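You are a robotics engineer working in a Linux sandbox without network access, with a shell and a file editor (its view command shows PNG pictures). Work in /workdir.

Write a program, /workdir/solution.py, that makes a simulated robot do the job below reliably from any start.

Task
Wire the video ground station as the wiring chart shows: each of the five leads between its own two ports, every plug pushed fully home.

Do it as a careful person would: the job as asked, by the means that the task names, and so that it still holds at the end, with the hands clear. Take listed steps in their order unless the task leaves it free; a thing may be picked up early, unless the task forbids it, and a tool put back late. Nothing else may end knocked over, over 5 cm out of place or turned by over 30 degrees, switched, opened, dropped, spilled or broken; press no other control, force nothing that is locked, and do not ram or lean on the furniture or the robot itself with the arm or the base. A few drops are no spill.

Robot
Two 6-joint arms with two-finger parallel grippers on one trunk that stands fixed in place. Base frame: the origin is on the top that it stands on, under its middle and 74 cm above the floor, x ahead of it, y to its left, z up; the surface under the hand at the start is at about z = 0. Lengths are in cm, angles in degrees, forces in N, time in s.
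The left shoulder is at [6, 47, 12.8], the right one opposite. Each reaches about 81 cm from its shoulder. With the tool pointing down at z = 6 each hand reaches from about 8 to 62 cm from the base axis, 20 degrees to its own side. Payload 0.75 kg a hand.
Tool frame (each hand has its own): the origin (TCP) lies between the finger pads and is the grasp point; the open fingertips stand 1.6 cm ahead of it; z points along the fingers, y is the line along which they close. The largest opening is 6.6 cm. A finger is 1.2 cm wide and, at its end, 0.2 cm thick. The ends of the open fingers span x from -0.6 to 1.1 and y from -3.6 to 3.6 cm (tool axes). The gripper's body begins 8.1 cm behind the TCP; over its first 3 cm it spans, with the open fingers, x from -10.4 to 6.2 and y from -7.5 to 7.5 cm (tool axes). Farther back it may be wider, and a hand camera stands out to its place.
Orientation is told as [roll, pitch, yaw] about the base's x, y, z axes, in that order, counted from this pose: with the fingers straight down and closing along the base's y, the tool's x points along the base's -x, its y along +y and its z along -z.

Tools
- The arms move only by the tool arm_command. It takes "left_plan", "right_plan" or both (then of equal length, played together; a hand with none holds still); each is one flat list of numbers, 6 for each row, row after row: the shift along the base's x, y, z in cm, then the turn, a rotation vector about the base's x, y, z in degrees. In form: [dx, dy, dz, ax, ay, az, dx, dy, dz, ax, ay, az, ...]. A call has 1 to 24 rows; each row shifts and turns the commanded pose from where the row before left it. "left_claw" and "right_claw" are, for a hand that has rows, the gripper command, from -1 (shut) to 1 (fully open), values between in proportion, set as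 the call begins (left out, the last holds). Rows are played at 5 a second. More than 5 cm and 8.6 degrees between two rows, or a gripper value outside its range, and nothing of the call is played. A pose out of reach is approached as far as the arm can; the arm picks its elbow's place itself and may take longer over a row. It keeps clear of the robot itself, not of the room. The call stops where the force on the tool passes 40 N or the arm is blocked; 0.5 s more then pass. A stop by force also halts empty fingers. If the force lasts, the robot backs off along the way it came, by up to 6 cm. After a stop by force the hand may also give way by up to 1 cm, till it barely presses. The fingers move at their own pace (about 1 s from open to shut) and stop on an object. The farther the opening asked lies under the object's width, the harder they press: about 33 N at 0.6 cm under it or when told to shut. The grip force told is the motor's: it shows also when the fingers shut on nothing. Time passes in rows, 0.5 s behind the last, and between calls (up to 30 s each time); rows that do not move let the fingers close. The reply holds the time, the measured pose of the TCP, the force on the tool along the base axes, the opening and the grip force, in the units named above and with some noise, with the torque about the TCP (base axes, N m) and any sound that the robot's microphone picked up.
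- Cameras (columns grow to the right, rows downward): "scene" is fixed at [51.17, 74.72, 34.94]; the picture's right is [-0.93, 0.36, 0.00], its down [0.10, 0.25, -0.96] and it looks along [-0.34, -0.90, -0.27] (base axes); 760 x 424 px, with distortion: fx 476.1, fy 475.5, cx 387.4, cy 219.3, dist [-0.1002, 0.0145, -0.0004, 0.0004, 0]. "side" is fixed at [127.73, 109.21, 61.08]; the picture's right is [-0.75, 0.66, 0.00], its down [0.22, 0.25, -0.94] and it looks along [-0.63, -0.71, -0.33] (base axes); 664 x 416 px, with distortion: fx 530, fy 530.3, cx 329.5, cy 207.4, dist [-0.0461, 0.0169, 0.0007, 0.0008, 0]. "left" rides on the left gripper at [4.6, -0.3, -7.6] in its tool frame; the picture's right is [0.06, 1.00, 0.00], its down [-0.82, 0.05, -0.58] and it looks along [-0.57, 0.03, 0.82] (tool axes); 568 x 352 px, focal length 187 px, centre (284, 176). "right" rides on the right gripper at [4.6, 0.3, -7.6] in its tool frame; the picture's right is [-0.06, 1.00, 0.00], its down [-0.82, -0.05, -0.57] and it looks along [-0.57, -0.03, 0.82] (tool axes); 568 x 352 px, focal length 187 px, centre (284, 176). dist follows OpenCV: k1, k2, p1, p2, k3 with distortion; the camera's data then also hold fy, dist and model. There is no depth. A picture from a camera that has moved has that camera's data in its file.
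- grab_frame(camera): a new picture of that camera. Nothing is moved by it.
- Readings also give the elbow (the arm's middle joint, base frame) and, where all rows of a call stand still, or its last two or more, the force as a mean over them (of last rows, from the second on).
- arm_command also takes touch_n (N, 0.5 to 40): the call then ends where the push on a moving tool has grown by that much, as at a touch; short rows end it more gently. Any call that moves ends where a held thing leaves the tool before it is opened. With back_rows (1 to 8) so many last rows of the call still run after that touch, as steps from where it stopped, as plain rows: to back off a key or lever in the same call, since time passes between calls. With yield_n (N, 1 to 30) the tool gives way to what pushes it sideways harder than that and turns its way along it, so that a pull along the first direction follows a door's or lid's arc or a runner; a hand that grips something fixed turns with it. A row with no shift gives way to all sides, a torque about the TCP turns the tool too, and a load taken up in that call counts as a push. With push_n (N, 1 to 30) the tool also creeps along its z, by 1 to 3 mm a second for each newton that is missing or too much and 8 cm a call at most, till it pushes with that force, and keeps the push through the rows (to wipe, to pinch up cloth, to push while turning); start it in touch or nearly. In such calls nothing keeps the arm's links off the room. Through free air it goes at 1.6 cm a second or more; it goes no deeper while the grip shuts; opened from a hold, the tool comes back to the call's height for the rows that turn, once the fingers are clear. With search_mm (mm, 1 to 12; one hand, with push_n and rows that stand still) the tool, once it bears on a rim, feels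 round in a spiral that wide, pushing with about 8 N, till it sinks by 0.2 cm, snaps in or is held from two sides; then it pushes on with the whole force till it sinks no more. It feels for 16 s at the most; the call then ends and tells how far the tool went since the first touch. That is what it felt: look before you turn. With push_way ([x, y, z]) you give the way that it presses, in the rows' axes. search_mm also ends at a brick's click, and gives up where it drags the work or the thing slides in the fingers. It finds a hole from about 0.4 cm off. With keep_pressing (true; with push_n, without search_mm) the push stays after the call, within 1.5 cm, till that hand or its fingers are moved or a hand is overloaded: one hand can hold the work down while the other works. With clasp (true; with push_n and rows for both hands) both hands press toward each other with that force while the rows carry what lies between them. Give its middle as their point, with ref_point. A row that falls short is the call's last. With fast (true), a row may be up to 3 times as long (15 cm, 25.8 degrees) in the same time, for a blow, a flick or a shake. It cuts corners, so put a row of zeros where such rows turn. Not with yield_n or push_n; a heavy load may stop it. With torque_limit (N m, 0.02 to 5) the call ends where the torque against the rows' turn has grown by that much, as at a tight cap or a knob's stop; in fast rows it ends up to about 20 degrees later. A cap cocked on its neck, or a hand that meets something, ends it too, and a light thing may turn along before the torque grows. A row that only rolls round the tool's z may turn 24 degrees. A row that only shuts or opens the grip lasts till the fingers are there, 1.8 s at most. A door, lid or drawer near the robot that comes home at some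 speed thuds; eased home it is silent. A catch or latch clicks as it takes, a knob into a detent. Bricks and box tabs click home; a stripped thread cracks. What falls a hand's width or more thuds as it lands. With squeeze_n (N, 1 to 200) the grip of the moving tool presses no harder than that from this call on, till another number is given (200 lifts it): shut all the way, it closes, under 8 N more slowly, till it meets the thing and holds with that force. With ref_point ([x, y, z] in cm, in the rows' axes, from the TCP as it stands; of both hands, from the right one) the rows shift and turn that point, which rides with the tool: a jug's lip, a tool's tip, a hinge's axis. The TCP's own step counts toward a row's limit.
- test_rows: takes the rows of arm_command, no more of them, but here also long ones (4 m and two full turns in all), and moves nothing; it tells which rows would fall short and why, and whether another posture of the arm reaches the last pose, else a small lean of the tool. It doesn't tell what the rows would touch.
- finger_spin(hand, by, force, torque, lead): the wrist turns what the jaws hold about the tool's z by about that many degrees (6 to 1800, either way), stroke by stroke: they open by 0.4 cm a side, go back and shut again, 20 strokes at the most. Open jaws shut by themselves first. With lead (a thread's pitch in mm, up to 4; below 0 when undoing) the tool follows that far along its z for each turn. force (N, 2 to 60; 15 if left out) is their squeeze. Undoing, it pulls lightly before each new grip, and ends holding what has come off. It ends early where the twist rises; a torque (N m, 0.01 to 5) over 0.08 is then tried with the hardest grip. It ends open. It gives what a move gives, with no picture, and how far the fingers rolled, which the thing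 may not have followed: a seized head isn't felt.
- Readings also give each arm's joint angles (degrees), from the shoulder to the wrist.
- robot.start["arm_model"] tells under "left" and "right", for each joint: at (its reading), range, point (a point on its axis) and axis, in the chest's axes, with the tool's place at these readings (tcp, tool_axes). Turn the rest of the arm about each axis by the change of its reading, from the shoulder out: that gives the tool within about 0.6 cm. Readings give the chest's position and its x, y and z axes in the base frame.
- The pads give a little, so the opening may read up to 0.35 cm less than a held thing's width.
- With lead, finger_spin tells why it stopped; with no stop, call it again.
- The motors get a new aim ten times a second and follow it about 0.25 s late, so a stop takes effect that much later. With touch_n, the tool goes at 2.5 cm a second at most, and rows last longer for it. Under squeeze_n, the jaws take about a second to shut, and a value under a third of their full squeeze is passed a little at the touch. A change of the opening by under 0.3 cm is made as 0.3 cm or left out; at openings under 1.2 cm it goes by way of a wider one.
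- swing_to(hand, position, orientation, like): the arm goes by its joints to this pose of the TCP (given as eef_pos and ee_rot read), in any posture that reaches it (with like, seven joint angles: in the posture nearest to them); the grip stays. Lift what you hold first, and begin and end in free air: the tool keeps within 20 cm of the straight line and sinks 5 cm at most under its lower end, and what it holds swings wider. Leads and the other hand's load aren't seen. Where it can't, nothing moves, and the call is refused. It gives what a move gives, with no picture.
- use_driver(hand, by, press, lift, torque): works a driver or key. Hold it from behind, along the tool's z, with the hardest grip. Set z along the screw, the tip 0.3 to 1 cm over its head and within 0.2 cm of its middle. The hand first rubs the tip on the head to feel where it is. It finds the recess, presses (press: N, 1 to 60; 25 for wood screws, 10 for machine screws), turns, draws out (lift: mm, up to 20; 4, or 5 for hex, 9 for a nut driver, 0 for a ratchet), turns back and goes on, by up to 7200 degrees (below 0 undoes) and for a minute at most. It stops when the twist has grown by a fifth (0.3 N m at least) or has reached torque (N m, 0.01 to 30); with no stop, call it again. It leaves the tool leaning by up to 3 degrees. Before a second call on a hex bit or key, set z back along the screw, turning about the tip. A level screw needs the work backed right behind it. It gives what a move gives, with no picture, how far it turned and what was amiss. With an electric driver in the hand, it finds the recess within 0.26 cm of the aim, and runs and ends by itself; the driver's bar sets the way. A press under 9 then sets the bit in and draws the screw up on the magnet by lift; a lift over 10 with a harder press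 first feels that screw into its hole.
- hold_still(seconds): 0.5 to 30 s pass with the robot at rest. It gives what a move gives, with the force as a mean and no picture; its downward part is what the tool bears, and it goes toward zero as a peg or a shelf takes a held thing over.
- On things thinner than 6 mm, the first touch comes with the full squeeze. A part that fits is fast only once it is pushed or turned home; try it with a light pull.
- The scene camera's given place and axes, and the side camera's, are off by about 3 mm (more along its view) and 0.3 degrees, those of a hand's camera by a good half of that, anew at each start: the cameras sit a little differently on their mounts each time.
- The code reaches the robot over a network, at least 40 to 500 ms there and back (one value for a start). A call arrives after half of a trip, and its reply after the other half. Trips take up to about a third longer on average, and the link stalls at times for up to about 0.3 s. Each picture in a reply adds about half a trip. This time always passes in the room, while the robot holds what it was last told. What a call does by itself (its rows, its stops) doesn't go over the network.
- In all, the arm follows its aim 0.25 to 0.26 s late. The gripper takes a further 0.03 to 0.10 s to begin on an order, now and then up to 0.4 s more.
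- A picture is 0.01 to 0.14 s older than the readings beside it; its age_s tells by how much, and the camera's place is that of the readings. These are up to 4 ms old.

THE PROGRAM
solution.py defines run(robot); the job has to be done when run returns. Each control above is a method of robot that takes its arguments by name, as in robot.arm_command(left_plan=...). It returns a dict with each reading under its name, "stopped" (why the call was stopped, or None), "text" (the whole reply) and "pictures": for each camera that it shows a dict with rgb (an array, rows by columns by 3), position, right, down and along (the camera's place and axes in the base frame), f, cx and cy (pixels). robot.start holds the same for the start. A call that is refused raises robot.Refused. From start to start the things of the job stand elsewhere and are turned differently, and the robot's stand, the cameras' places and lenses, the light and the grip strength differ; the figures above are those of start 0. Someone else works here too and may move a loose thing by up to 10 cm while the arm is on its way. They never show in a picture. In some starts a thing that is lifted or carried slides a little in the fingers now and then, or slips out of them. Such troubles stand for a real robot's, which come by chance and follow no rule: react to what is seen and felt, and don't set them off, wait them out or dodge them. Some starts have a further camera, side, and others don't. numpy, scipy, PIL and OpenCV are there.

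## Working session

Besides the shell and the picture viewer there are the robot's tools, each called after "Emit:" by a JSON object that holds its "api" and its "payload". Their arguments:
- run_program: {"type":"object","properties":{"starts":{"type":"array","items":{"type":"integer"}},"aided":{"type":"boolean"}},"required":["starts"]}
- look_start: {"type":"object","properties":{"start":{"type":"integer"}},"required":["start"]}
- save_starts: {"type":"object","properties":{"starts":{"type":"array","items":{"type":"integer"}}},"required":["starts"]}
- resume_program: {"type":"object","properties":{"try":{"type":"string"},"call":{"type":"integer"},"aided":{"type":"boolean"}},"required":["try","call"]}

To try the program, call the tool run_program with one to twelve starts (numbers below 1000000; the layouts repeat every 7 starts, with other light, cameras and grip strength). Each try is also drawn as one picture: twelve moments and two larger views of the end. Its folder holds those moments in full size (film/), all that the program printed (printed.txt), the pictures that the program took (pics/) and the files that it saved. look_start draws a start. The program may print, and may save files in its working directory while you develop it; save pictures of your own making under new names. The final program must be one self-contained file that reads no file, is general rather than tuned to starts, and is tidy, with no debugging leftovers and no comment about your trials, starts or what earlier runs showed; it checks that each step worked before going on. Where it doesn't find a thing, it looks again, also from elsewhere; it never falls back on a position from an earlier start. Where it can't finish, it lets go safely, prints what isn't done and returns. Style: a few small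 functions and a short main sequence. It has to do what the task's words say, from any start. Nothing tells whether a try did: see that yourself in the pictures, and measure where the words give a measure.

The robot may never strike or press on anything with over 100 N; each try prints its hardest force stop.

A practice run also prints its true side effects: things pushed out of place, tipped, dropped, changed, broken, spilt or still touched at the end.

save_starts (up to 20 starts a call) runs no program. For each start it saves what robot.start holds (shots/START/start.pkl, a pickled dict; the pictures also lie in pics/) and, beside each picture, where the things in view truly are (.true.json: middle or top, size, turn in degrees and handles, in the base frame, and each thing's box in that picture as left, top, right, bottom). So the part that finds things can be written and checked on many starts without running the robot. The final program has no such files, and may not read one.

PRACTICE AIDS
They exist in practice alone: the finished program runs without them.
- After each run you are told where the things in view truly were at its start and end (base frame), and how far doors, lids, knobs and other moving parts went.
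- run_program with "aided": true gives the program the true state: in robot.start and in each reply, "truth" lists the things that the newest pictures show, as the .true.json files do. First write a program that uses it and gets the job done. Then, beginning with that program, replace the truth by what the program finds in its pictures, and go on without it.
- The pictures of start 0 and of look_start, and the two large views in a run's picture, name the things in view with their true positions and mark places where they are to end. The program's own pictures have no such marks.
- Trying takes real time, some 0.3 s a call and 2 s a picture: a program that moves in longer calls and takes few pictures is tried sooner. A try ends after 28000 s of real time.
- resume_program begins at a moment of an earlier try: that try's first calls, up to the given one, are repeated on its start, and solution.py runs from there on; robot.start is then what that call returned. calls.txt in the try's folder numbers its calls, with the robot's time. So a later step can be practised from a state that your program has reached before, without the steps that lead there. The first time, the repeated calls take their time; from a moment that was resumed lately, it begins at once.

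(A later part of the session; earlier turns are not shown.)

```bash
cd /workdir && cat src/a_vision.py
```

```text
"""Wires the video ground station.

The hand cameras find their true pose from the grid on the cutting mat. In that frame each plug is
picked up, measured in the fingers, lined up with its port and pushed home. Lengths are in cm.
"""
from collections import namedtuple

import cv2
import numpy as np
from scipy import ndimage, optimize
from scipy.spatial.transform import Rotation

X, Y, Z = np.eye(3)
CELL = 5.0              # pitch of the mat's grid
CLEAR_ROWS = 135        # rows of a hand picture that the fingers leave free
BODY, RELIEF = 2.8, 1.0  # lengths of a plug's body and of its strain relief

Lead = namedtuple("Lead", "width height corner pin hues purity ports")
LEADS = {   # as the chart shows, in an order that lays no finished lead over plugs still to come
    "white": Lead(1.8, 1.1, 0.3, 0.9, None, 0.2, ("recorder 5 V", "hub 5 V")),
    "red": Lead(1.33, 1.33, 0.665, 1.0, (-9, 10), 0.4, ("monitor 12 V", "hub 12 V")),
    "blue": Lead(2.1, 1.2, 0.3, 0.9, (203, 240), 0.47, ("monitor VIDEO", "recorder OUT")),
    "yellow": Lead(1.33, 1.33, 0.665, 1.4, (38, 70), 0.33, ("recorder IN", "receiver VIDEO")),
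    "green": Lead(1.33, 1.33, 0.665, 1.0, (108, 162), 0.24, ("hub 9 V", "receiver 9 V")),
}
HDMI, USB, BARREL, JACK = (1.6, 0.65, 0.02), (1.36, 0.61, 0.02), (0.72, 0.72, 0.36), (0.52, 0.52, 0.26)
PANEL = {   # the station's front: each port's distance from the middle of the row, and its rim
    "monitor VIDEO": (-23.4, HDMI), "monitor 12 V": (-18.4, BARREL),
    "recorder OUT": (-11.6, HDMI), "recorder 5 V": (-7.2, USB), "recorder IN": (-3.1, JACK),
    "hub 12 V": (1.7, BARREL), "hub 5 V": (5.9, USB), "hub 9 V": (10.1, BARREL),
    "receiver VIDEO": (15.0, JACK), "receiver AUDIO": (19.2, JACK), "receiver 9 V": (23.4, BARREL),
}


class Trouble(Exception):
    """A step did not work out."""


# ---------------------------------------------------------------- geometry

def turn(vector):
    return Rotation.from_rotvec(vector).as_matrix()


def turn_of(matrix):
    return Rotation.from_matrix(matrix).as_rotvec()


def about(axis, degrees):
    return turn(axis * np.radians(degrees))


def bearing(direction):
    return np.degrees(np.arctan2(direction[1], direction[0]))


def wrapped(value, period=360):
    return (value + period / 2) % period - period / 2


def ramp(value, zero, one):
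    return np.clip((value - zero) / (one - zero), 0, 1)


class Pose(namedtuple("Pose", "R p")):
    def __matmul__(self, other):
        return Pose(self.R @ other.R, self(other.p))

    def __call__(self, points):
        return np.asarray(points, float) @ self.R.T + self.p

    def inverse(self):
        return Pose(self.R.T, -self.R.T @ self.p)

    def shifted(self, by):
        return Pose(self.R, self.p + by)

    def nudged(self, by):
        """Turned by by[:3] and shifted by by[3:], both in its own axes."""
        return self @ Pose(turn(by[:3]), np.asarray(by[3:], float))


def ahead(distance):
    return Pose(np.eye(3), distance * X)


def ring(x, width, height, corner, count=24):
    """Points on a rounded rectangle across the x axis."""
    a = (np.arange(count) + 0.5) * 2 * np.pi / count
    c, s = np.cos(a), np.sin(a)
    return np.c_[np.full(count, x), np.sign(c) * (width / 2 - corner) + corner * c,
                 np.sign(s) * (height / 2 - corner) + corner * s]


class View:
    """A hand camera's picture and the pose it was taken from."""

    def __init__(self, picture):
        self.rgb = picture["rgb"].astype(np.float32)
        self.f = picture["f"]
        self.middle = np.array([picture["cx"], picture["cy"]]) - 0.5
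        axes = np.array([picture["right"], picture["down"], picture["along"]]).T
        self.pose = Pose(turn(turn_of(axes)), np.array(picture["position"], float))
        top = cv2.blur(self.rgb[:CLEAR_ROWS], (5, 5)).reshape(-1, 3)
        colour = np.ptp(top, axis=1) / (top.max(1) + 10)
        self.grey = np.median(top[colour <= max(0.2, np.quantile(colour, 0.2))], axis=0) + 1

    def pixels(self, points):
        q = (np.asarray(points, float) - self.pose.p) @ self.pose.R
        return self.middle + self.f * q[..., :2] / np.maximum(q[..., 2:], 0.1)

    def sample(self, image, points):
        return lookup(image, self.pixels(points))


def lookup(image, pixels):
    pixels = pixels.astype(np.float32)
    return cv2.remap(image, pixels[..., 0], pixels[..., 1], cv2.INTER_LINEAR)


# ---------------------------------------------------------------- the camera's true pose, from the mat

def line_filter(angle):
    y, x = np.mgrid[-10:11, -10:11]
    s = (x * np.cos(angle) + y * np.sin(angle)) / 1.15
    t = (y * np.cos(angle) - x * np.sin(angle)) / 4.0
    bell = np.exp(-(s ** 2 + t ** 2) / 2)
    kernel = bell * (np.average(s ** 2, weights=bell) - s ** 2)
    return (kernel / np.linalg.norm(kernel)).astype(np.float32)


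LINE_FILTERS = [line_filter(k * np.pi / 24) for k in range(24)]


def grid_marks(view):
    """Points on thin bright lines of the mat: their rays, their normals in the picture, their weights."""
    rgb = view.rgb[:CLEAR_ROWS + 10]
    tone = np.sqrt(rgb.mean(2) + 10)
    response = np.array([cv2.filter2D(tone, -1, k) for k in LINE_FILTERS])
    soft, smooth = cv2.GaussianBlur(rgb, (0, 0), 1), cv2.GaussianBlur(tone, (0, 0), 1)
    soft /= view.grey
    plain = ndimage.maximum_filter(np.ptp(soft, axis=2) / (soft.max(2) + 0.1), 7) < 0.27
    plain &= ndimage.maximum_filter(smooth, 7) < 1.25 * ndimage.minimum_filter(smooth, 7)
    plain &= soft.mean(2) > 0.3
    plain[:4] = plain[-10:] = plain[:, :4] = plain[:, -4:] = False
    noise = 1.48 * np.median(np.abs(response[::6, plain])) if plain.any() else 1
    v, u = np.nonzero(plain & (response.max(0) > 4 * noise))
    k = response[:, v, u].argmax(0)
    best = response[k, v, u]

    def peak(before, after):
        return 0.5 * (before - after) / np.minimum(before - 2 * best + after, -1e-6)

    angle = (k + peak(response[k - 1, v, u], response[(k + 1) % 24, v, u])) * np.pi / 24
    normal = np.c_[np.cos(angle), np.sin(angle)]
    step = np.where(np.abs(normal[:, :1]) > np.abs(normal[:, 1:]), [1, 0], [0, 1])
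    before, after = (response[k, v + s * step[:, 1], u + s * step[:, 0]] for s in (-1, 1))
    pixel = np.c_[u, v] + peak(before, after)[:, None] * step
    crest = (best > before) & (best >= after)
    rays = np.c_[(pixel - view.middle) / view.f, np.ones(len(pixel))]
    return rays[crest], normal[crest], np.minimum(best[crest] / noise / 10, 1)


def skews(marks, R):
    """For each mark, its angle to the likelier set of grid lines, and the axis on which those are spaced."""
    rays, normal, _ = marks
    planes = np.array([np.cross(rays, R.T @ along) for along in (Y, X)])
    skew = (planes[..., 0] * normal[:, 1] - planes[..., 1] * normal[:, 0]) / np.linalg.norm(planes[..., :2], axis=2)
    axis = np.abs(skew).argmin(0)
    return np.choose(axis, skew), axis


def on_mat(marks, pose):
    rays = marks[0] @ pose.R.T
    return rays, pose.p + rays * (pose.p[2] / np.maximum(-rays[:, 2], 0.05))[:, None]


def fit_grid(marks, pose, grid, f, scales):
    """Pulls the marks onto the nearest grid lines; gives the support found and the pose."""
    each = np.arange(len(marks[0]))
    for scale in scales:
        skew, axis = skews(marks, pose.R)
        rays, line = on_mat(marks, pose)
        line[each, axis] -= wrapped(line[each, axis] - grid[axis], CELL)
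        line[:, 2] = 0
        along = np.eye(3)[1 - axis]
        plane = np.cross(line - pose.p, along)
        gain = f / np.linalg.norm((plane @ pose.R)[:, :2], axis=1)
        miss = (plane * rays).sum(1) * gain
        slope = np.c_[np.cross(rays, plane), np.cross(rays, along)].T * gain
        weight = marks[2] * np.exp(-0.5 * (skew / (0.06 + 0.008 * scale)) ** 2) / (1 + (miss / scale) ** 2) ** 2
        damping = scale ** 2 * np.diag([1000, 1000, 1000, 3, 3, 3])
        step = -np.linalg.solve((slope * weight) @ slope.T + damping, (slope * weight) @ miss)
        pose = Pose(turn(step[:3]) @ pose.R, pose.p + step[3:])
    return min(weight.sum(), 8 * weight[axis == 0].sum(), 4 * weight[axis == 1].sum()), pose


def locate(view, grid):
    """Corrects the view's pose if enough of the mat shows. With no grid given, its lines lie where they are seen."""
    marks = grid_marks(view)
    doubt, count = ([0.05] * 3 + [2, 2, 0.8], 120) if grid is None else ([0.04] * 3 + [0.6] * 3, 24)
    lines = np.zeros(2) if grid is None else grid
    starts = [Pose(turn(e[:3]) @ view.pose.R, view.pose.p + e[3:])
              for e in np.r_[np.zeros((1, 6)), np.random.default_rng(0).normal(size=(count, 6)) * doubt]]
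    few = [part[::len(part) // 600 + 1] for part in marks]
    fits = [fit_grid(few, start, lines, view.f, (12, 10, 8, 6, 4, 3, 2, 1.5, 1)) for start in starts]
    support, pose = fit_grid(marks, max(fits, key=lambda fit: fit[0])[1], lines, view.f, (1.5, 1, 1) + (0.7,) * 5)
    view.support, view.supports = support, (round(support), round(marks[2].sum()), sum(f[0] > 0.9 * max(g[0] for g in fits) for f in fits))  #DBG
    if support < 300:
        if grid is None:
            raise Trouble("the mat's grid is not made out")
        return grid
    slip = (pose.p - view.pose.p)[:2]
    kept = 0 * slip if grid is None else wrapped(slip, CELL)
    view.pose = pose.shifted(np.r_[kept - slip, 0])
    return wrapped(-slip, CELL) if grid is None else grid


# ---------------------------------------------------------------- the ports

def rim_points(width, height, corner):
    """Five points on each of a port's four sides, for three loops: on its bright rim, inside and outside."""
    loops = []
    for grow in (0, -0.13, 0.13):
        t = np.linspace(-0.6, 0.6, 5)
        side = np.c_[np.cos(t), np.sin(t)] if corner > 0.1 else np.c_[np.ones(5), t]
        sides = np.array([side @ about(Z, a)[:2, :2] for a in (0, 90, 180, 270)]) * [width / 2 + grow, height / 2 + grow]
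        loops.append(np.insert(sides, 0, 0, axis=2))
    return np.array(loops)


PORT_RIMS = np.array([rim_points(*rim) + at * Y for at, rim in PANEL.values()])


def rough_panel(views, tones, step=0.08):
    """Sweeps an upright plane through the room till rims show on it at the panel's spacing."""
    xs = np.arange(7, min(view.pose.p[0] for view in views) - 7, 0.1)
    y, z = np.meshgrid(np.arange(-36, 36, step), np.arange(1, 7, step))
    taps = {rim: np.round(rim_points(*rim)[:, :, ::2, :0:-1] / step).astype(int) for _, rim in PANEL.values()}
    votes = np.zeros((len(xs), *y.shape), np.float32)
    for x, layer in zip(xs, votes):
        for view, tone in zip(views, tones):
            face = np.pad(lookup(tone, 3 * view.pixels(np.dstack([x + 0 * y, y, z])) + 1), 14) / 3
            hits = {}
            for rim, loops in taps.items():
                on, inside, outside = (np.array([sum(face[14 + i:i - 14, 14 + j:j - 14] for i, j in side)
                                                 for side in loop]) for loop in loops)
                hits[rim] = ramp(on.min(0) - inside.mean(0) - np.ptp(outside, axis=0) / 2, 0, 0.3)
            layer += sum(np.roll(hits[rim], -round(at / step), 1) for at, rim in PANEL.values())
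    best, k = votes.max(), np.unravel_index(votes.argmax(), votes.shape)
    votes[tuple(slice(max(i - 8, 0), i + 9) for i in k)] = 0
    note("votes", best, votes.max())  #DBG
    if best < 1.4 * votes.max() + 1:
        raise Trouble("the ports are not made out")
    return np.array([xs[k[0]], y[k[1:]], z[k[1:]]])


def find_ports(views):
    """Fits the row of rims to the views; gives, by name, the pose in which a plug enters each port."""
    tones = [np.log(cv2.resize(v.rgb.mean(2), None, fx=3, fy=3, interpolation=cv2.INTER_CUBIC).clip(0) + 20)
             for v in views]

    def contrast(place):
        points = Pose(about(Z, place[3]), place[:3])(PORT_RIMS).reshape(1, -1, 3)
        tone = np.array([lookup(t, 3 * v.pixels(points) + 1) for v, t in zip(views, tones)])
        on, inside, outside = np.moveaxis(tone.reshape(len(views), *PORT_RIMS.shape[:-1]).mean(4), 2, 0)
        return (on - (inside + outside) / 2).clip(-0.5, 0.5).mean(2), (on - inside).min(2) > 0.03

    place = np.r_[rough_panel(views, tones), 0]
    for size in (1, 0.3):
        seen = contrast(place)[1]
        simplex = place + size * np.r_[np.zeros((1, 4)), np.diag([0.1, 0.05, 0.05, 0.3])]
        place = optimize.minimize(lambda q: -contrast(q)[0][seen].sum(), place, method="Nelder-Mead",
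                                  options={"initial_simplex": simplex, "xatol": 0.002}).x
    note("panel", place, contrast(place)[1].sum(0))  #DBG
    panel = Pose(about(Z, place[3]), place[:3])
    return {name: panel @ Pose(about(Z, 180), at * Y) for name, (at, _) in PANEL.items()}


# ---------------------------------------------------------------- the plugs

def solids(lead):
    """A plug's body, strain relief and first bit of cord; x points to its tip."""
    back = -BODY / 2
    return [np.r_[ring(-back, *lead[:3]), ring(back, *lead[:3])],
            np.r_[ring(back, 0.9, 0.9, 0.45), ring(back - RELIEF, 0.6, 0.6, 0.3)],
            np.r_[ring(back - RELIEF, 0.44, 0.44, 0.22), ring(back - RELIEF - 0.5, 0.44, 0.44, 0.22)]]


SOLIDS = {lead: solids(lead) for lead in LEADS.values()}


def tint(view, lead):
    """How much each pixel has the lead's colour: about 1 more on the lead than on the mat beside it."""
    hue, purity, value = cv2.split(cv2.cvtColor(cv2.GaussianBlur(view.rgb, (0, 0), 0.6) / view.grey, cv2.COLOR_RGB2HSV))
    if lead.hues is None:
        return np.log2(value + 0.15) * 1.2 - 0.3 - 2 * ramp(purity - lead.purity, 0.05, 0.2) * ramp(value, 0.3, 0.6)
    beyond = np.abs(wrapped(hue - sum(lead.hues) / 2)) - (lead.hues[1] - lead.hues[0]) / 2
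    like = ramp(beyond, 6, 0) * ramp(purity - lead.purity, -0.1, 0.1) * ramp(value, 0.1, 0.2)
    chroma = like * purity * value
    return like * ramp(chroma / (ndimage.maximum_filter(cv2.GaussianBlur(chroma, (0, 0), 1), 5) + 1e-3), 0.2, 0.55)


def outline(view, lead, pose):
    """Points of the plug (in its own frame) on its silhouette, and the outward normals in the picture."""
    hulls = []
    for solid in SOLIDS[lead]:
        pixel = view.pixels(pose(solid))
        order = cv2.convexHull(pixel.astype(np.float32), returnPoints=False)[:, 0]
        side = pixel[np.roll(order, -1)] - pixel[order]
        length = np.linalg.norm(side, axis=1) + 1e-9
        hulls.append((solid[order], pixel[order], side[:, ::-1] * [1, -1] / length[:, None], length))
    points, normals = [], []
    for hull in hulls[:2]:
        corners, _, normal, length = hull
        run = np.r_[0, np.cumsum(length)]
        at = np.arange(0, run[-1], max(1.5, run[-1] / 150))
        loop = np.array([np.interp(at, run, np.r_[c, c[0]]) for c in corners.T]).T
        pixel = view.pixels(pose(loop))
        free = np.all([(pixel @ h[2].T - (h[1] * h[2]).sum(1)).max(1) > 1 for h in hulls if h is not hull], axis=0)
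        points.append(loop[free])
        normals.append(normal[np.searchsorted(run, at, "right") - 1][free])
    return np.vstack(points), np.vstack(normals)


def across(image, pixels, normals, offsets):
    return lookup(image, pixels[:, None] + np.asarray(offsets)[None, :, None] * normals[:, None])


def overlap(view, mask, lead, pose, reach=2.5):
    """How well the lead's colour fills the plug's silhouette and ends at it, 1 at best."""
    points, normals = outline(view, lead, pose)
    if len(points) < 8:
        return 0.0
    inside, outside = across(mask, view.pixels(pose(points)), normals, [-reach, reach]).T
    return (inside - outside).clip(-1, 1).mean()


def fit_plug(view, mask, lead, guess, spread):
    """Fits the plug's silhouette to the picture's edges; spread tells how far the guess may be off."""
    pose, prior = guess, np.diag(1 / np.square(spread))
    for reach in (5, 4, 3, 2, 2, 2, 2):
        points, normals = outline(view, lead, pose)
        if len(points) < 8:
            return pose, 0.0
        pixels = view.pixels(pose(points))
        t = np.arange(-reach, reach + 0.1, 0.25)
        edge = np.linalg.norm(across(view.rgb, pixels, normals, t + 0.75) - across(view.rgb, pixels, normals, t - 0.75), axis=2)
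        inside = np.minimum(across(mask, pixels, normals, t - 1.75), across(mask, pixels, normals, t - 3))
        edge *= ramp(inside - across(mask, pixels, normals, t + 2), 0, 0.5)
        strongest = edge.max(1) + 1e-6
        near = (edge / strongest[:, None] - 0.6).clip(0) * (np.abs(t - t[edge.argmax(1)][:, None]) < 1.6) + 1e-9
        miss = near @ t / near.sum(1)
        slope = np.array([((view.pixels(pose.nudged(e)(points)) - pixels) * normals).sum(1) for e in 1e-3 * np.eye(6)]) / 1e-3
        weight = ramp(strongest, 0, 25) / (1 + (miss / (0.4 * reach)) ** 2) ** 2
        off = guess.inverse() @ pose
        pull = (slope * weight) @ miss - prior @ np.r_[turn_of(off.R), off.p]
        pose = pose.nudged(np.linalg.solve((slope * weight) @ slope.T + prior, pull))
    return pose, overlap(view, mask, lead, pose, 1.5)


LYING = (0.005, 0.01, 0.5, 0.5, 0.5, 0.01)  # doubt of a plug's roll, pitch, yaw (rad) and x, y, z: flat on the mat
LOOSE = (0.01, 0.2, 0.2, 0.5, 0.5, 0.5)      # and where it need not lie flat


def find_plugs(view, lead, front):
    """The poses of the lead's plugs that lie on the table in front of the station."""
    mask, level = tint(view, lead), lead.height / 2
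    mask[CLEAR_ROWS + 40:] = 0
    y, x = np.meshgrid(view.pose.p[1] + np.arange(-28, 28, 0.1), np.arange(front + 1.5, 46, 0.1))
    top = view.sample(mask, np.dstack([x, y, level + 0 * x])) > 0.5
    top = ndimage.binary_closing(ndimage.binary_opening(top), iterations=4)     # bridges a cord that lies across
    bulk = cv2.GaussianBlur(ndimage.distance_transform_edt(top) * 0.1, (0, 0), 4)
    peaks = np.argwhere((bulk == ndimage.maximum_filter(bulk, 19)) & (bulk > 0.25))
    found = []
    for i, j in sorted(peaks, key=lambda k: -bulk[tuple(k)])[:8]:
        poses = [Pose(about(Z, a), np.array([x[i, j], y[i, j], level])).nudged([0, 0, 0, along, aside, 0])
                 for a in range(0, 360, 12) for along in (-0.6, 0.1, 0.8) for aside in (-0.35, 0, 0.35)]
        poses.sort(key=lambda pose: -overlap(view, mask, lead, pose, 3.5))
        fits = [fit_plug(view, mask, lead, pose.nudged([0, 0, a, 0, 0, 0]), LYING) for pose in poses[:3] for a in (0, np.pi)]
        pose, match = max(fits, key=lambda fit: fit[1])
        note("cand", pose.p, bearing(pose.R[:, 0]) % 360, [round(float(match), 2), round(float(max([f[1] for f in fits if f[0].R[:, 0] @ pose.R[:, 0] < 0] + [0])), 2)])  #DBG
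        if match > 0.55 and all(np.linalg.norm(pose.p - other.p) > 1.2 for other in found):
            found.append(pose)
    return found
```

```bash
cd /workdir && cat src/dbg.py src/x1.py src/x2.py mkbench.py seg.py leans.py leans2.py; ls runs
```

```text
import pickle as _pickle, time as _time, builtins as _b, traceback as _tb
np.set_printoptions(precision=2, suppress=True, linewidth=220, legacy='1.25')
_LOG, _NOTES, _S, _CAP = [], [], {}, 850
def note(*a):
    _NOTES.append(' '.join(('%.2f' % x if isinstance(x, (float, np.floating)) else str(x)) for x in a))
def print(*a):
    if 'spy' in _S: note('PRINT', *a); _b.print('#%d' % _S['spy'].n, *a)
    else: _b.print(*a)
class _Cap(BaseException): pass
class _Spy:
    def __init__(s, robot): s._r = robot; s.start = robot.start; s.Refused = robot.Refused; s.n = 0; s.truth = robot.start.get('truth'); _S['spy'] = s
    def __getattr__(s, name):
        def call(**k):
            s.n += 1
            if s.n > _CAP: raise _Cap()
            try: r = getattr(s._r, name)(**k)
            except Exception as e: _LOG.append(('refused', k, {'text': str(e)})); note('REFUSED', name, e); raise
            _LOG.append((name, k, {a: b for a, b in r.items() if a != 'pictures'}))
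            if r.get('truth'): s.truth = r['truth']
            if name == 'grab_frame': _S['side'] = k['camera']
            if 't' in r and name != 'test_rows':
                h = k.get('hand') or ('left' if 'left_plan' in k else 'right')
                extra = [l[:150] for l in r['text'].split('\n') if not l.startswith(('left_', 'right_', 'chest', 't:', 'left joints', 'right joints', 'stops so far'))]
                d = np.reshape(k.get(h + '_plan', [0] * 6), (-1, 6))
                note(f"  #{s.n} t={r['t']:.0f} {h[0]} {len(d)}x", d.sum(0), f"p={r[h+'_eef_pos']} r={r[h+'_ee_rot']} F={r[h+'_contact_force']} o={r[h+'_opening']} w={r[h+'_joint angles'][-1]}", extra or '')
            return r
        return call
def _dump():
    open('notes.txt', 'w').write('\n'.join(_NOTES) + '\n'); _pickle.dump(_LOG, open('log.pkl', 'wb'))
def _desc(p): return f"{p.p} hd {bearing(p.R[:,0])%360:.1f} pitch {np.degrees(np.arcsin(-p.R[2,0])):.1f}"
def _true(lead, pose):
    if 'spy' not in _S: return ''
    colour = [c for c in LEADS if LEADS[c] is lead][0]
    T = [t for t in _S['spy'].truth or [] if t['name'] == colour + ' plug']
    if not T: return ''
    grid = _S['hands'][_S['side']].grid
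    off = np.r_[wrapped(grid - [0.5, 2.0], 5), 0]
    c = pose([(lead.pin - 1) / 2, 0, 0]) - off
    t = min(T, key=lambda t: np.linalg.norm(np.array(t['centre']) - c))
    return f"TRUE d={c - t['centre']} yaw {(t['yaw'] + 90) % 360} pitch {90 - t['tilt']}"
_init = Hand.__init__
def _new(s, robot, side): _init(s, robot, side); _S.setdefault('hands', {})[side] = s
Hand.__init__ = _new
if 'run' in globals():
    _run = run
    def run(robot):
        try: _run(_Spy(robot))
        except _Cap: print('call cap')
        except BaseException: note(_tb.format_exc()); raise
        finally: _dump()

def err(a,b):
    return np.r_[a.p-b.p, np.degrees(turn_of(a.R@b.R.T))]
def tr(robot,hand,colour,pose):
    off=np.r_[wrapped(hand.grid-[0.5,2.0],5),0]; lead=LEADS[colour]
    c=pose([(lead.pin-1)/2,0,0])-off
    return f"est {c} hd {bearing(pose.R[:,0])%360-90:.1f} "+_true(robot,colour,c)
def survey(hand):
    hand.move(leaning(180,0,[26,14*hand.sign,13])); hand.look()
    views=[]
    for y in (22,16,10,4,-2):
        hand.move(leaning(180,25,[20,y*hand.sign,9] if y%12!=4 else [17,y*hand.sign,6.5])); views.append(hand.look())
    hand.ports=find_ports(views)
    note('port',hand.ports['hub 5 V'].p-np.r_[hand.grid,0])
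HELD=(0.01,0.02,0.05,0.3,0.2,0.03)
def job(robot,hand,colour,port,y0):
    lead=LEADS[colour]; port=hand.ports[port]
    hand.move(leaning(180,15,[24,y0,10])); v=hand.look()
    plugs=find_plugs(v,lead,port.p[0])
    for p in plugs: note('plug',tr(robot,hand,colour,p))
    plug=min(plugs,key=lambda p:abs(p.p[1]-port.p[1]))
    hand.grip(lead.width+1.3)
    for h in (4,1.6):
        hand.move((plug@GRIP.inverse()).shifted(h*Z)); v=hand.look()
        plug,q=fit_plug(v,tint(v,lead),lead,plug,LYING); note('refit',q,tr(robot,hand,colour,plug))
    t=plug@GRIP.inverse(); t.p[2]=2.45
    hand.move(t,step=0.5); f0=hand.force[2]; hand.look()
    for k in range(9):
        hand.play([np.r_[0,0,-0.12,0,0,0]]); note('down',hand.pose.p[2],hand.force[2]-f0)
        if hand.force[2]-f0>4: break
    hand.play([np.r_[0,0,0.1,0,0,0]])
    hand.grip(0); v=hand.look()
    guess=Pose(about(Z,bearing((hand.pose@GRIP).R[:,0])),plug.p)
    plug,q=fit_plug(v,tint(v,lead),lead,guess,(0.005,0.01,0.1,0.3,0.3,0.01)); note('held',q,tr(robot,hand,colour,plug))
    grip=hand.pose.inverse()@plug; note('grip',err(grip,GRIP))
    tip=grip@Pose(np.eye(3),X*(BODY/2+lead.pin))
    def check():
        v=hand.look(); p,q=fit_plug(v,tint(v,lead),lead,hand.pose@grip,HELD)
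        o=(hand.pose@grip).inverse()@p
        note('inhand',q,o.p,np.degrees(turn_of(o.R)),tr(robot,hand,colour,hand.pose@grip))
    hand.move(hand.pose.shifted(5*Z)); check()
    at=lambda d:(port@tip.inverse()).shifted(d*X)
    hand.move(at(4).shifted(3*Z),at(4)); check()
    hand.move(at(2)); check()
    hand.move(at(0.5),step=0.5)
    for k in range(4):
        check(); e=err(hand.pose@tip,port); note('STROKE err',e)
        if np.abs(e[1:3]).max()<0.07: break
        hand.move(at(2),at(0.5),step=0.5)
    first=hand.pose; sent=np.zeros(6); f0=hand.force.copy()
    for k in range(22):
        now=hand.pose@tip; d=now.p-port.p
        target=Pose(port.R,now.p-[0.3,0,0]-(d*[0,1,1] if d[0]>-0.15 else 0)*0.7)@tip.inverse()
        rows=hand.rows([target],0.2); sent+=np.sum(rows,0)
        hand.play(rows+[np.zeros(6)]*2); check(); note('PUSH err',err(hand.pose@tip,port),hand.force-f0)
        if np.linalg.norm(hand.force)>33 or hand.stopped: break
    back=err(hand.pose,first)-sent; note('sent',sent,'back',back)
    hand.play([back/6]*6+[np.zeros(6)]*2); check(); note('RELAX err',err(hand.pose@tip,port),hand.force-f0)
    hand.grip(lead.width+1.2); hand.look()
    hand.move(hand.pose.shifted([1.5,0,3])); v=hand.look()
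    note('after',tr(robot,hand,colour,port@Pose(np.eye(3),-X*BODY/2)))
    hand.move(hand.pose.shifted([3,0,4])); hand.look()
def run(robot):
    robot=_Spy(robot)
    try:
        L,R=Hand(robot,'left'),Hand(robot,'right')
        R.park(); L.park()
        survey(L)
        job(robot,L,'green','receiver 9 V',25)
        job(robot,L,'yellow','receiver VIDEO',11)
        L.move(leaning(180,0,[28,36,22]))
        survey(R)
        job(robot,R,'white','recorder 5 V',-3)
        job(robot,R,'blue','monitor VIDEO',-26)
    finally: _dump()
def run(robot):
    b=Bench(robot); b.flex(); b.enter(); b.flex()
    for k in range(4):
        if b.go(force=(4,0,0)): return
        if k%2: b.flex()
    for name,kind,amp in (('y',dict(force=np.array([0,1.,0])),6),('z',dict(force=np.array([0,0,1.])),6),('yaw',dict(rot=np.array([0,0,1.])),2)):
        for m in (0.5,0.5,-1,-0.5,-0.5,1):
            if b.go(tag=name,**{k:v*amp*m for k,v in kind.items()}): b.flex(); return
        b.flex()
import sys,re,pickle,numpy as np,subprocess
# mkbench.py body.py run:call[:side] ...   -> solution.py that resumes before a push
cases={}
def vecs(l): return [[float(x) for x in v.replace(',',' ').split()] for v in re.findall(r'\[([-\d\.\s,e]+)\]',l)]
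for spec in sys.argv[2:]:
    run,call=spec.split(':'); st=pickle.load(open('shots/%s/start.pkl'%run.split('start')[1],'rb'))
    L=open('runs/'+run+'/notes.txt').read().split('\n')
    i=[k for k,l in enumerate(L) if l.startswith('  #%s '%call)][0]; side={'l':'left','r':'right'}[L[i].split()[2]]
    j=[k for k in range(i,len(L)) if L[k].startswith('lean ')][0]
    look=[l for l in L[:j] if l.startswith('look')][-1]; ft=[l for l in L[:j] if l.startswith('find_tip')][-1]
    pic=st['pictures'][side]
    cases[tuple(vecs(L[i])[1])]=dict(side=side,model=st['arm_model'][side],twist=vecs(look)[1],off=vecs(look)[2],at=vecs(L[j])[0],colour=[l for l in L[:j] if l.startswith('JOB')][-1].split()[1],
        centre=vecs(ft)[3],tcp=vecs(look)[0],cam={k:np.array(pic[k]).tolist() for k in ('position','right','down','along')},pos=list(st[side+'_eef_pos']),rot=list(st[side+'_ee_rot']))
head='''
CASES=%r
def setup(robot):
    key=min(CASES,key=lambda k:min(np.linalg.norm(np.array(k)-robot.start[s+'_eef_pos']) for s in ('left','right'))); c=CASES[key]
    hand=Hand.__new__(Hand); hand.robot=robot; hand.side=c['side']; hand.sign=1 if c['side']=='left' else -1; hand.arm=Arm(c['model']); hand.parked=False; hand.grid=None
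    hand.take(robot.start); _S['hands']={hand.side:hand}
    first=Pose(Rotation.from_euler('xyz',c['rot'],degrees=True).as_matrix()@DOWN,np.array(c['pos']))
    cam=c['cam']; hand.mount=first.inverse()@Pose(turn(turn_of(np.array([cam['right'],cam['down'],cam['along']]).T)),np.array(cam['position']))
    hand.twist=turn(np.radians(c['twist'])); hand.offset=np.array(c['off']); lead=LEADS[c['colour']]
    world=Pose(about(Z,180),hand.pose.p+np.array(c['centre'])-c['tcp']-X*(BODY/2+lead.pin))
    return hand,lead,hand.pose.inverse()@world,world.nudged([0,0,0,*-np.array(c['at'])])
class Bench:
    def __init__(s,robot):
        s.hand,s.lead,s.tip,s.port=setup(robot); s.aim=s.hand.joints.copy(); s.force=np.zeros(3); s.snapped=False
    @property
    def at(s): return (s.port.inverse()@s.hand.pose@s.tip).p
    def go(s,step=(0,0,0),force=(0,0,0),rot=(0,0,0),dq=0,tag='',**k):
        hand=s.hand; s.force+=force
        lever=hand.pose.p-hand.pose(s.tip.p); row=np.r_[s.port.R@step+np.cross(np.radians(rot),lever),rot]
        last,s.aim=s.aim,s.aim+hand.arm.turns(hand.joints,row,s.port.R@force)+dq
        hand.follow([hand.arm.tool(last),hand.arm.tool(s.aim)],**{'rest':1,**k}); s.snapped|='snap' in hand.heard
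        print(tag,'cmd',s.force.round(1),'at',s.at,'rot',np.degrees(turn_of((s.port.inverse()@hand.pose@s.tip).R)).round(1),'F',hand.force,'e',(s.aim-hand.joints).round(1),hand.heard if hand.heard!='None' else '',(hand.stopped or '')[:30])
        return s.snapped or hand.stopped
    def flex(s):
        h=s.hand; keep=h.twist,h.offset; h.look()
        T=[t for t in h.robot.truth or [] if t['name'].endswith('plug') and t['centre'][2]>2.5 and abs(t['centre'][1]-h.read.p[1])<2.5]
        print('   flex off',h.offset-keep[1],'twist',np.degrees(turn_of(h.twist@keep[0].T)),[(t['centre'],t['yaw'],90-t['tilt']) for t in T])
        h.twist,h.offset=keep
    def enter(s):
        for k in range(3):
            a=s.at[1:]; s.go(step=(0.25,0,0),force=(0,*(-10*(a-a.clip(-.04,.04)))))
'''%cases
body=open(sys.argv[1]).read()
src=''.join(open('src/'+f).read() for f in ('a_vision.py','b_motion.py','c_job.py'))
open('solution.py','w').write(src+head+body+open('src/dbg.py').read())
import sys,re
run,a,b=sys.argv[1],int(sys.argv[2]),int(sys.argv[3]); skip=sys.argv[4].split(',') if len(sys.argv)>4 else []
n=0
for l in open('runs/'+run+'/notes.txt'):
    m=re.match(r'(?:  #|look )(\d+)',l)
    if m: n=int(m[1])
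    if a<=n<=b and not any(l.strip().startswith(s) for s in skip): print(l.rstrip()[:int(sys.argv[5]) if len(sys.argv)>5 else 170])
import re,sys,numpy as np
np.set_printoptions(precision=2,suppress=True,linewidth=200,floatmode='fixed')
def vecs(l): return [np.array(v.replace(',',' ').split(),float) for v in re.findall(r'\[([-\d\.\s,e]+)\]',l)]
for run in sys.argv[1:]:
    L=open('runs/'+run+'/notes.txt').read().split('\n'); job='';cur=[];hand='';n=0;n0=0;ft='';strokes=0
    print('==',run)
    for i,l in enumerate(L):
        if l.startswith('JOB'): job=' '.join(l.split()[1:4])
        m=re.match(r'  #(\d+) t=\d+ (\w)',l)
        if m: n=int(m[1]); hand=m[2]
        if l.startswith('miss'): strokes+=1
        if l.startswith('lean '):
            if not cur: n0=n
            cur.append(vecs(l))
        if l.startswith('find_tip'): ft=l
        if l.startswith('leaned'):
            P=np.array([c[0] for c in cur]); v=vecs(l); k=np.argmax(P[:,0]>-0.08)
            if v[0][0]>P[0][0] or v[0][0]>-0.3:
                d=[x for x in L[i:i+6] if x.startswith('depth')]
                print(f"{job:22s}{hand} #{n0} s{strokes} n={len(cur):2d} in{P[k][1:]} end{v[0]} F{v[1].round(0).astype(int)} {l.split(']')[2][:16]} {vecs(d[0])[0] if d else ''} {ft[ft.index('TRUE')+5:] if 'TRUE' in ft else ''}")
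            cur=[];strokes=0
        if l.startswith('PRINT'): print('     ',l[:130])
import re,sys,numpy as np
np.set_printoptions(precision=2,suppress=True,linewidth=200,floatmode='fixed',sign=' ')
def vecs(l): return [np.array(v.replace(',',' ').split(),float) for v in re.findall(r'\[([-\d\.\s,e]+)\]',l)]
out=[]
for run in sys.argv[1:]:
    L=open('runs/'+run+'/notes.txt').read().split('\n'); job='';cur=[];hand='';n=0;n0=0;ft=''
    for i,l in enumerate(L):
        if l.startswith('JOB'): job=' '.join(l.split()[1:4])
        m=re.match(r'  #(\d+) t=\d+ (\w)',l)
        if m: n=int(m[1]); hand=m[2]
        if l.startswith('lean '):
            if not cur: n0=n
            cur.append(vecs(l))
        if l.startswith('find_tip'): ft=l
        if l.startswith('leaned'):
            if cur[-1][3][0]>0 and cur[-1][0][0]>0.15:
                c=cur[-1]; T=ft[ft.index('TRUE')+5:] if 'TRUE' in ft else ''
                prof=' '.join('%d:%.2f'%(x[3][0],x[0][0]) for k,x in enumerate(cur) if k>2 and x[3][0]>=6 and x[0][0]-cur[k-1][0][0]>0.06)
                out.append(f"{job[:18]:19s}{hand} {run[-2:].strip('t'):2s}#{n0:3d} {l.split(']')[2][:11]:11s} at{c[0]} rot{c[1].round(1)} F{c[2].round(0).astype(int)} cmd{c[3].round(0).astype(int)} {T[T.find('yaw'):]} | {prof}")
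            cur=[]
print('\n'.join(sorted(out,key=lambda s:(s[:20],s[28:34]))))
002_start1
003_start1
004_start4
004_start5
005_start2
005_start4
005_start6
006_start2
006_start4
006_start6
007_start0
007_start1
007_start3
007_start4
008_start10
008_start11
008_start12
008_start13
008_start7
008_start8
008_start9
009_start10
009_start12
009_start7
009_start8
010_start10
010_start11
010_start12
010_start13
010_start7
010_start8
010_start9
011_start11
012_start7
```

```bash
cd /workdir && cut -c1-200 runs/011_start11/printed.txt | head -70; echo; cut -c1-200 runs/012_start7/printed.txt | head -70
```

```text
#1    flex off [-0.   -0.   -0.02] twist [-0.01  0.01 -0.  ] [([15.3, 5.5, 3.6], 90.0, 0)]
#2  cmd [0.  0.2 0. ] at [-0.17 -0.05 -0.02] rot [-0.1  0.1 -0.1] F [ 3.6 -7.7 -2.4] e [-0.   0.   0.   0.1 -0.1 -0.1]  
#3  cmd [0.  0.3 0. ] at [ 0.   -0.11  0.02] rot [-0.1  0.2 -0.1] F [ 4.7 -7.6 -2.9] e [ 0.1  0.1  0.   0.2 -0.1 -0.1]  
#4  cmd [0.  1.1 0. ] at [ 0.06 -0.04 -0.01] rot [-0.1  0.3  0.2] F [ 4.7 -6.3 -3. ] e [ 0.3 -0.1  0.3  0.3 -0.3 -0.3]  
#5    flex off [ 0.01 -0.01 -0.  ] twist [-0.05  0.04 -0.09] [([14.9, 5.4, 3.6], 90.0, 0)]
#6  cmd [4.  1.1 0. ] at [ 0.23 -0.04  0.01] rot [0.  0.3 0.2] F [ 8.5 -7.2 -4.3] e [ 1.5  0.1  0.2  0.7  0.2 -0.3]  
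#7  cmd [8.  1.1 0. ] at [ 0.3  -0.03 -0.01] rot [-0.1  0.2  0.4] F [12.6 -9.9 -5.2] e [ 2.7  0.2  0.2  1.   0.6 -0.5]  
#8    flex off [ 0.03  0.01 -0.  ] twist [-0.07  0.02 -0.09] [([14.6, 5.4, 3.6], 90.0, 0)]
#9  cmd [12.   1.1  0. ] at [ 0.32 -0.03  0.  ] rot [-0.2  0.2  0.3] F [14.8 -8.5 -4.9] e [ 4.1  0.2  0.3  1.4  1.  -0.5]  
#10  cmd [16.   1.1  0. ] at [0.57 0.02 0.05] rot [-0.2  0.1  0.2] F [18.  -6.4 -6.1] e [ 5.1  0.2  0.4  1.7  1.3 -0.6]  
#11    flex off [ 0.06  0.04 -0.05] twist [-0.07  0.   -0.08] [([14.4, 5.4, 3.6], 90.0, 0)]
#12 y cmd [16.   4.1  0. ] at [0.58 0.01 0.04] rot [ 0.   0.2 -0. ] F [18.6 -5.3 -6. ] e [ 5.3  0.2  0.2  2.   0.9 -0.4]  
#13 y cmd [16.   7.1  0. ] at [0.59 0.01 0.05] rot [ 0.   0.2 -0. ] F [14.4  4.1 -8.6] e [ 5.5  0.3 -0.   2.2  0.6 -0.4]  
#14 y cmd [16.   1.1  0. ] at [0.58 0.01 0.05] rot [-0.1  0.2 -0.1] F [16.7 -4.8 -8.1] e [ 5.1  0.3  0.4  1.8  1.3 -0.4]  
#15 y cmd [16.  -1.9  0. ] at [0.59 0.   0.05] rot [-0.2  0.2  0.1] F [ 17.7 -11.3  -8.2] e [ 4.9  0.4  0.5  1.5  1.7 -0.7]  
#16 y cmd [16.  -4.9  0. ] at [ 0.6  -0.03  0.08] rot [-0.3  0.2  0.1] F [ 16.3 -10.5  -8.2] e [ 4.7  0.4  0.7  1.2  2.  -0.7]  
#17 y cmd [16.   1.1  0. ] at [ 0.61 -0.03  0.09] rot [-0.3  0.2  0.1] F [16.7 -5.  -7.4] e [ 5.1  0.3  0.4  1.8  1.2 -0.7]  
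#18    flex off [ 0.06  0.03 -0.05] twist [-0.11  0.05 -0.02] [([14.4, 5.5, 3.7], 91.0, 1)]
#19 z cmd [16.   1.1  3. ] at [ 0.61 -0.02  0.08] rot [-0.2  0.2  0.1] F [15.1 -3.7 -9.9] e [ 5.1  0.1  0.2  2.   1.3 -0.7]  
#20 z cmd [16.   1.1  6. ] at [ 0.61 -0.01  0.09] rot [-0.2  0.2  0. ] F [ 17.5  -4.9 -11.9] e [ 5.  -0.2  0.1  2.2  1.4 -0.7]  
#21 z cmd [16.   1.1  0. ] at [ 0.61 -0.01  0.09] rot [-0.2  0.2  0. ] F [16.8 -6.3 -7. ] e [ 5.   0.3  0.4  1.8  1.1 -0.7]  
#22 z cmd [16.   1.1 -3. ] at [ 0.62 -0.01  0.09] rot [-0.2  0.2 -0. ] F [17.2 -7.9 -2.9] e [ 5.   0.6  0.5  1.6  1.1 -0.6]  
#23 z cmd [16.   1.1 -6. ] at [ 0.62 -0.01  0.09] rot [-0.2  0.2 -0. ] F [16.  -6.4 -1.3] e [ 5.   0.9  0.7  1.4  1.  -0.6]  
#24 z cmd [16.   1.1  0. ] at [ 0.62 -0.01  0.09] rot [-0.2  0.2 -0. ] F [18.4 -5.9 -7.7] e [ 5.   0.4  0.4  1.8  1.2 -0.6]  
#25    flex off [ 0.05  0.05 -0.02] twist [-0.07 -0.   -0.09] [([14.4, 5.5, 3.7], 91.0, 2)]
#26 yaw cmd [16.   1.1  0. ] at [ 0.62 -0.02  0.1 ] rot [-0.2  0.3  0.1] F [19.8 -9.  -2.2] e [ 4.9  0.2  0.8  2.1  0.8 -0.2]  
#27 yaw cmd [16.   1.1  0. ] at [ 0.62 -0.02  0.09] rot [-0.2  0.4  0.8] F [20.1 -8.7 -2.9] e [ 4.8  0.1  1.   2.4  0.6 -0.2]  
#28 yaw cmd [16.   1.1  0. ] at [ 0.63 -0.03  0.11] rot [0.1 0.5 0.3] F [ 12.8  -2.1 -12.8] e [ 5.   0.8 -0.2  1.8  1.8 -0.7]  
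#29 yaw cmd [16.   1.1  0. ] at [ 0.68 -0.07  0.29] rot [-0.1  0.2 -0.4] F [ 11.7   1.6 -10.5] e [ 5.1  0.9 -0.3  1.6  1.5 -1. ]  
#30 yaw cmd [16.   1.1  0. ] at [ 0.7  -0.08  0.3 ] rot [-0.2  0.3 -1. ] F [ 11.3   0.8 -10.2] e [ 5.   1.1 -0.5  1.5  1.8 -1.4]  
#31 yaw cmd [16.   1.1  0. ] at [ 0.7  -0.07  0.3 ] rot [-0.2  0.3 -1. ] F [18.2 -6.7 -1.9] e [ 4.8  0.3  0.8  2.1  0.5 -0.3]  
#32    flex off [ 0.06  0.02 -0.03] twist [-0.11 -0.01  0.03] [([14.3, 5.4, 3.8], 91.0, 6)]

#1    flex off [ 0.   -0.   -0.02] twist [ 0. -0.  0.] [([15.3, 5.4, 3.6], 90.0, 0)]
#2  cmd [0. 0. 0.] at [-0.19 -0.02  0.02] rot [-0.   0.1 -0.1] F [ 4.7 -7.  -1.8] e [-0.1  0.   0.   0.  -0.   0.1]  
#3  cmd [0. 0. 0.] at [-0.01  0.01 -0.  ] rot [-0.   0.1  0. ] F [ 4.2 -7.1 -2.2] e [-0.  -0.1  0.1  0.  -0.1  0. ]  
#4  cmd [0. 0. 0.] at [ 0.02 -0.06  0.02] rot [-0.1  0.1  0.2] F [ 5.9 -6.5 -3. ] e [ 0.2 -0.1  0.2  0.1 -0.2 -0. ]  
#5    flex off [ 0.   -0.02 -0.01] twist [-0.02  0.03  0.06] [([14.9, 5.4, 3.6], 90.0, 0)]
#6  cmd [4. 0. 0.] at [ 0.14 -0.12 -0.  ] rot [-0.2  0.1  0.4] F [ 8.8 -7.  -2.9] e [ 1.4  0.2 -0.1  0.5  0.4 -0.2]  
#7  cmd [8. 0. 0.] at [ 0.19 -0.12 -0.02] rot [-0.3  0.1  0.6] F [11.8 -5.7 -7.4] e [ 2.6  0.3 -0.1  0.9  0.8 -0.4]  
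#8    flex off [-0.03 -0.08  0.02] twist [-0.08  0.11  0.06] [([14.6, 5.5, 3.6], 91.0, 0)]
#9  cmd [12.  0.  0.] at [ 0.2  -0.15 -0.02] rot [-0.3  0.1  0.6] F [12.8 -2.8 -8. ] e [ 3.9  0.3 -0.1  1.4  1.1 -0.4]  
#10  cmd [16.  0.  0.] at [ 0.28 -0.17  0.  ] rot [-0.3  0.1  0.6] F [16.8 -4.7 -8.7] e [ 5.2  0.5 -0.1  1.9  1.5 -0.4]  
#11    flex off [ 0.01 -0.14  0.01] twist [-0.09  0.08 -0.01] [([14.6, 5.4, 3.6], 91.0, 0)]
#12 y cmd [16.  3.  0.] at [ 0.29 -0.17  0.01] rot [-0.2  0.2  0.4] F [15.   2.3 -9.1] e [ 5.4  0.4 -0.2  2.2  1.1 -0.3]  
#13 y cmd [16.  6.  0.] at [ 0.3  -0.16  0.01] rot [-0.   0.2  0.1] F [16.7  2.  -6.5] e [ 5.6  0.4 -0.4  2.5  0.7  0.1]  
#14 y cmd [16.  0.  0.] at [ 0.32 -0.16  0.01] rot [ 0.1  0.2 -0. ] F [17.5 -7.1 -7.5] e [ 5.1  0.5 -0.1  1.9  1.5  0.1]  
#15 y cmd [16. -3.  0.] at [ 0.33 -0.18  0.03] rot [-0.3  0.2  0.4] F [15.  -6.2 -8.9] e [ 4.9  0.5  0.1  1.6  1.8 -0.3]  
#16 y cmd [16. -6.  0.] at [ 0.35 -0.18  0.06] rot [-0.3  0.1  0.5] F [ 16.7 -10.   -7.9] e [ 4.7  0.6  0.3  1.4  2.1 -0.5]  
#17 y cmd [16.  0.  0.] at [ 0.38 -0.19  0.07] rot [-0.2  0.1  0.1] F [16.5 -6.4 -7.9] e [ 5.1  0.5 -0.   1.8  1.3 -0.1]  
#18    flex off [-0.01 -0.13  0.02] twist [-0.15  0.11  0.01] [([14.5, 5.5, 3.7], 91.0, 2)]
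#19 z cmd [16.  0.  3.] at [ 0.41 -0.19  0.09] rot [-0.1  0.1  0.1] F [15.3 -3.4 -9.5] e [ 5.   0.3 -0.2  2.   1.5 -0. ]  
#20 z cmd [16.  0.  6.] at [ 0.43 -0.19  0.14] rot [-0.2 -0.  -0. ] F [ 14.6  -1.6 -10.2] e [ 5.   0.  -0.2  2.2  1.5 -0.1]  
#21 z cmd [16.  0.  0.] at [ 0.43 -0.19  0.16] rot [-0.2 -0.  -0. ] F [15.6 -2.2 -6.2] e [ 5.   0.6  0.1  1.8  1.1 -0.1]  
#22 z cmd [16.  0. -3.] at [ 0.46 -0.2   0.15] rot [-0.1  0.  -0.2] F [17.8 -6.5  0.7] e [5.  0.8 0.1 1.6 1.  0.1]  
#23 z cmd [16.  0. -6.] at [ 0.47 -0.19  0.15] rot [-0.   0.  -0.1] F [15.7 -3.1  0.7] e [5.  1.1 0.2 1.3 0.9 0.1]  
#24 z cmd [16.  0.  0.] at [ 0.48 -0.18  0.16] rot [-0.   0.  -0.1] F [17.1 -5.1 -5.8] e [ 5.   0.6 -0.   1.7  1.2  0.1]  
#25    flex off [-0.01 -0.13  0.01] twist [-0.09  0.14 -0.01] [([14.4, 5.4, 3.8], 91.0, 4)]
#26 yaw cmd [16.  0.  0.] at [ 0.49 -0.19  0.16] rot [-0.   0.1  0.2] F [20.  -6.5 -2.4] e [4.9 0.4 0.2 2.  0.9 0.4]  
#27 yaw cmd [16.  0.  0.] at [ 0.5  -0.17  0.15] rot [0.  0.2 1. ] F [18.  -6.9 -3.2] e [4.7 0.5 0.3 2.2 1.  0.3]  
#28 yaw cmd [16.  0.  0.] at [ 0.56 -0.18  0.3 ] rot [0.  0.1 0.5] F [11.9  2.6 -7.9] e [ 5.   1.1 -0.4  1.6  1.5 -0.5]  
#29 yaw cmd [16.  0.  0.] at [ 0.56 -0.2   0.42] rot [ 0.2 -0.1 -0.8] F [ 9.8  4.4 -7.6] e [ 5.   1.1 -0.4  1.4  1.4 -0.1]  
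#30 yaw cmd [16.  0.  0.] at [ 0.56 -0.22  0.42] rot [ 0.4  0.2 -1.6] F [11.3  4.2 -6.1] e [ 5.   1.4 -0.8  1.5  1.7 -0.2]  
#31 yaw cmd [16.  0.  0.] at [ 0.56 -0.21  0.42] rot [ 0.3  0.2 -1.4] F [17.1 -3.4  0.2] e [4.7 0.8 0.3 2.1 0.6 0.8]  
#32    flex off [-0.04 -0.14  0.01] twist [-0.11  0.12 -0.01] [([14.3, 5.4, 4.0], 90.0, 10)]
```

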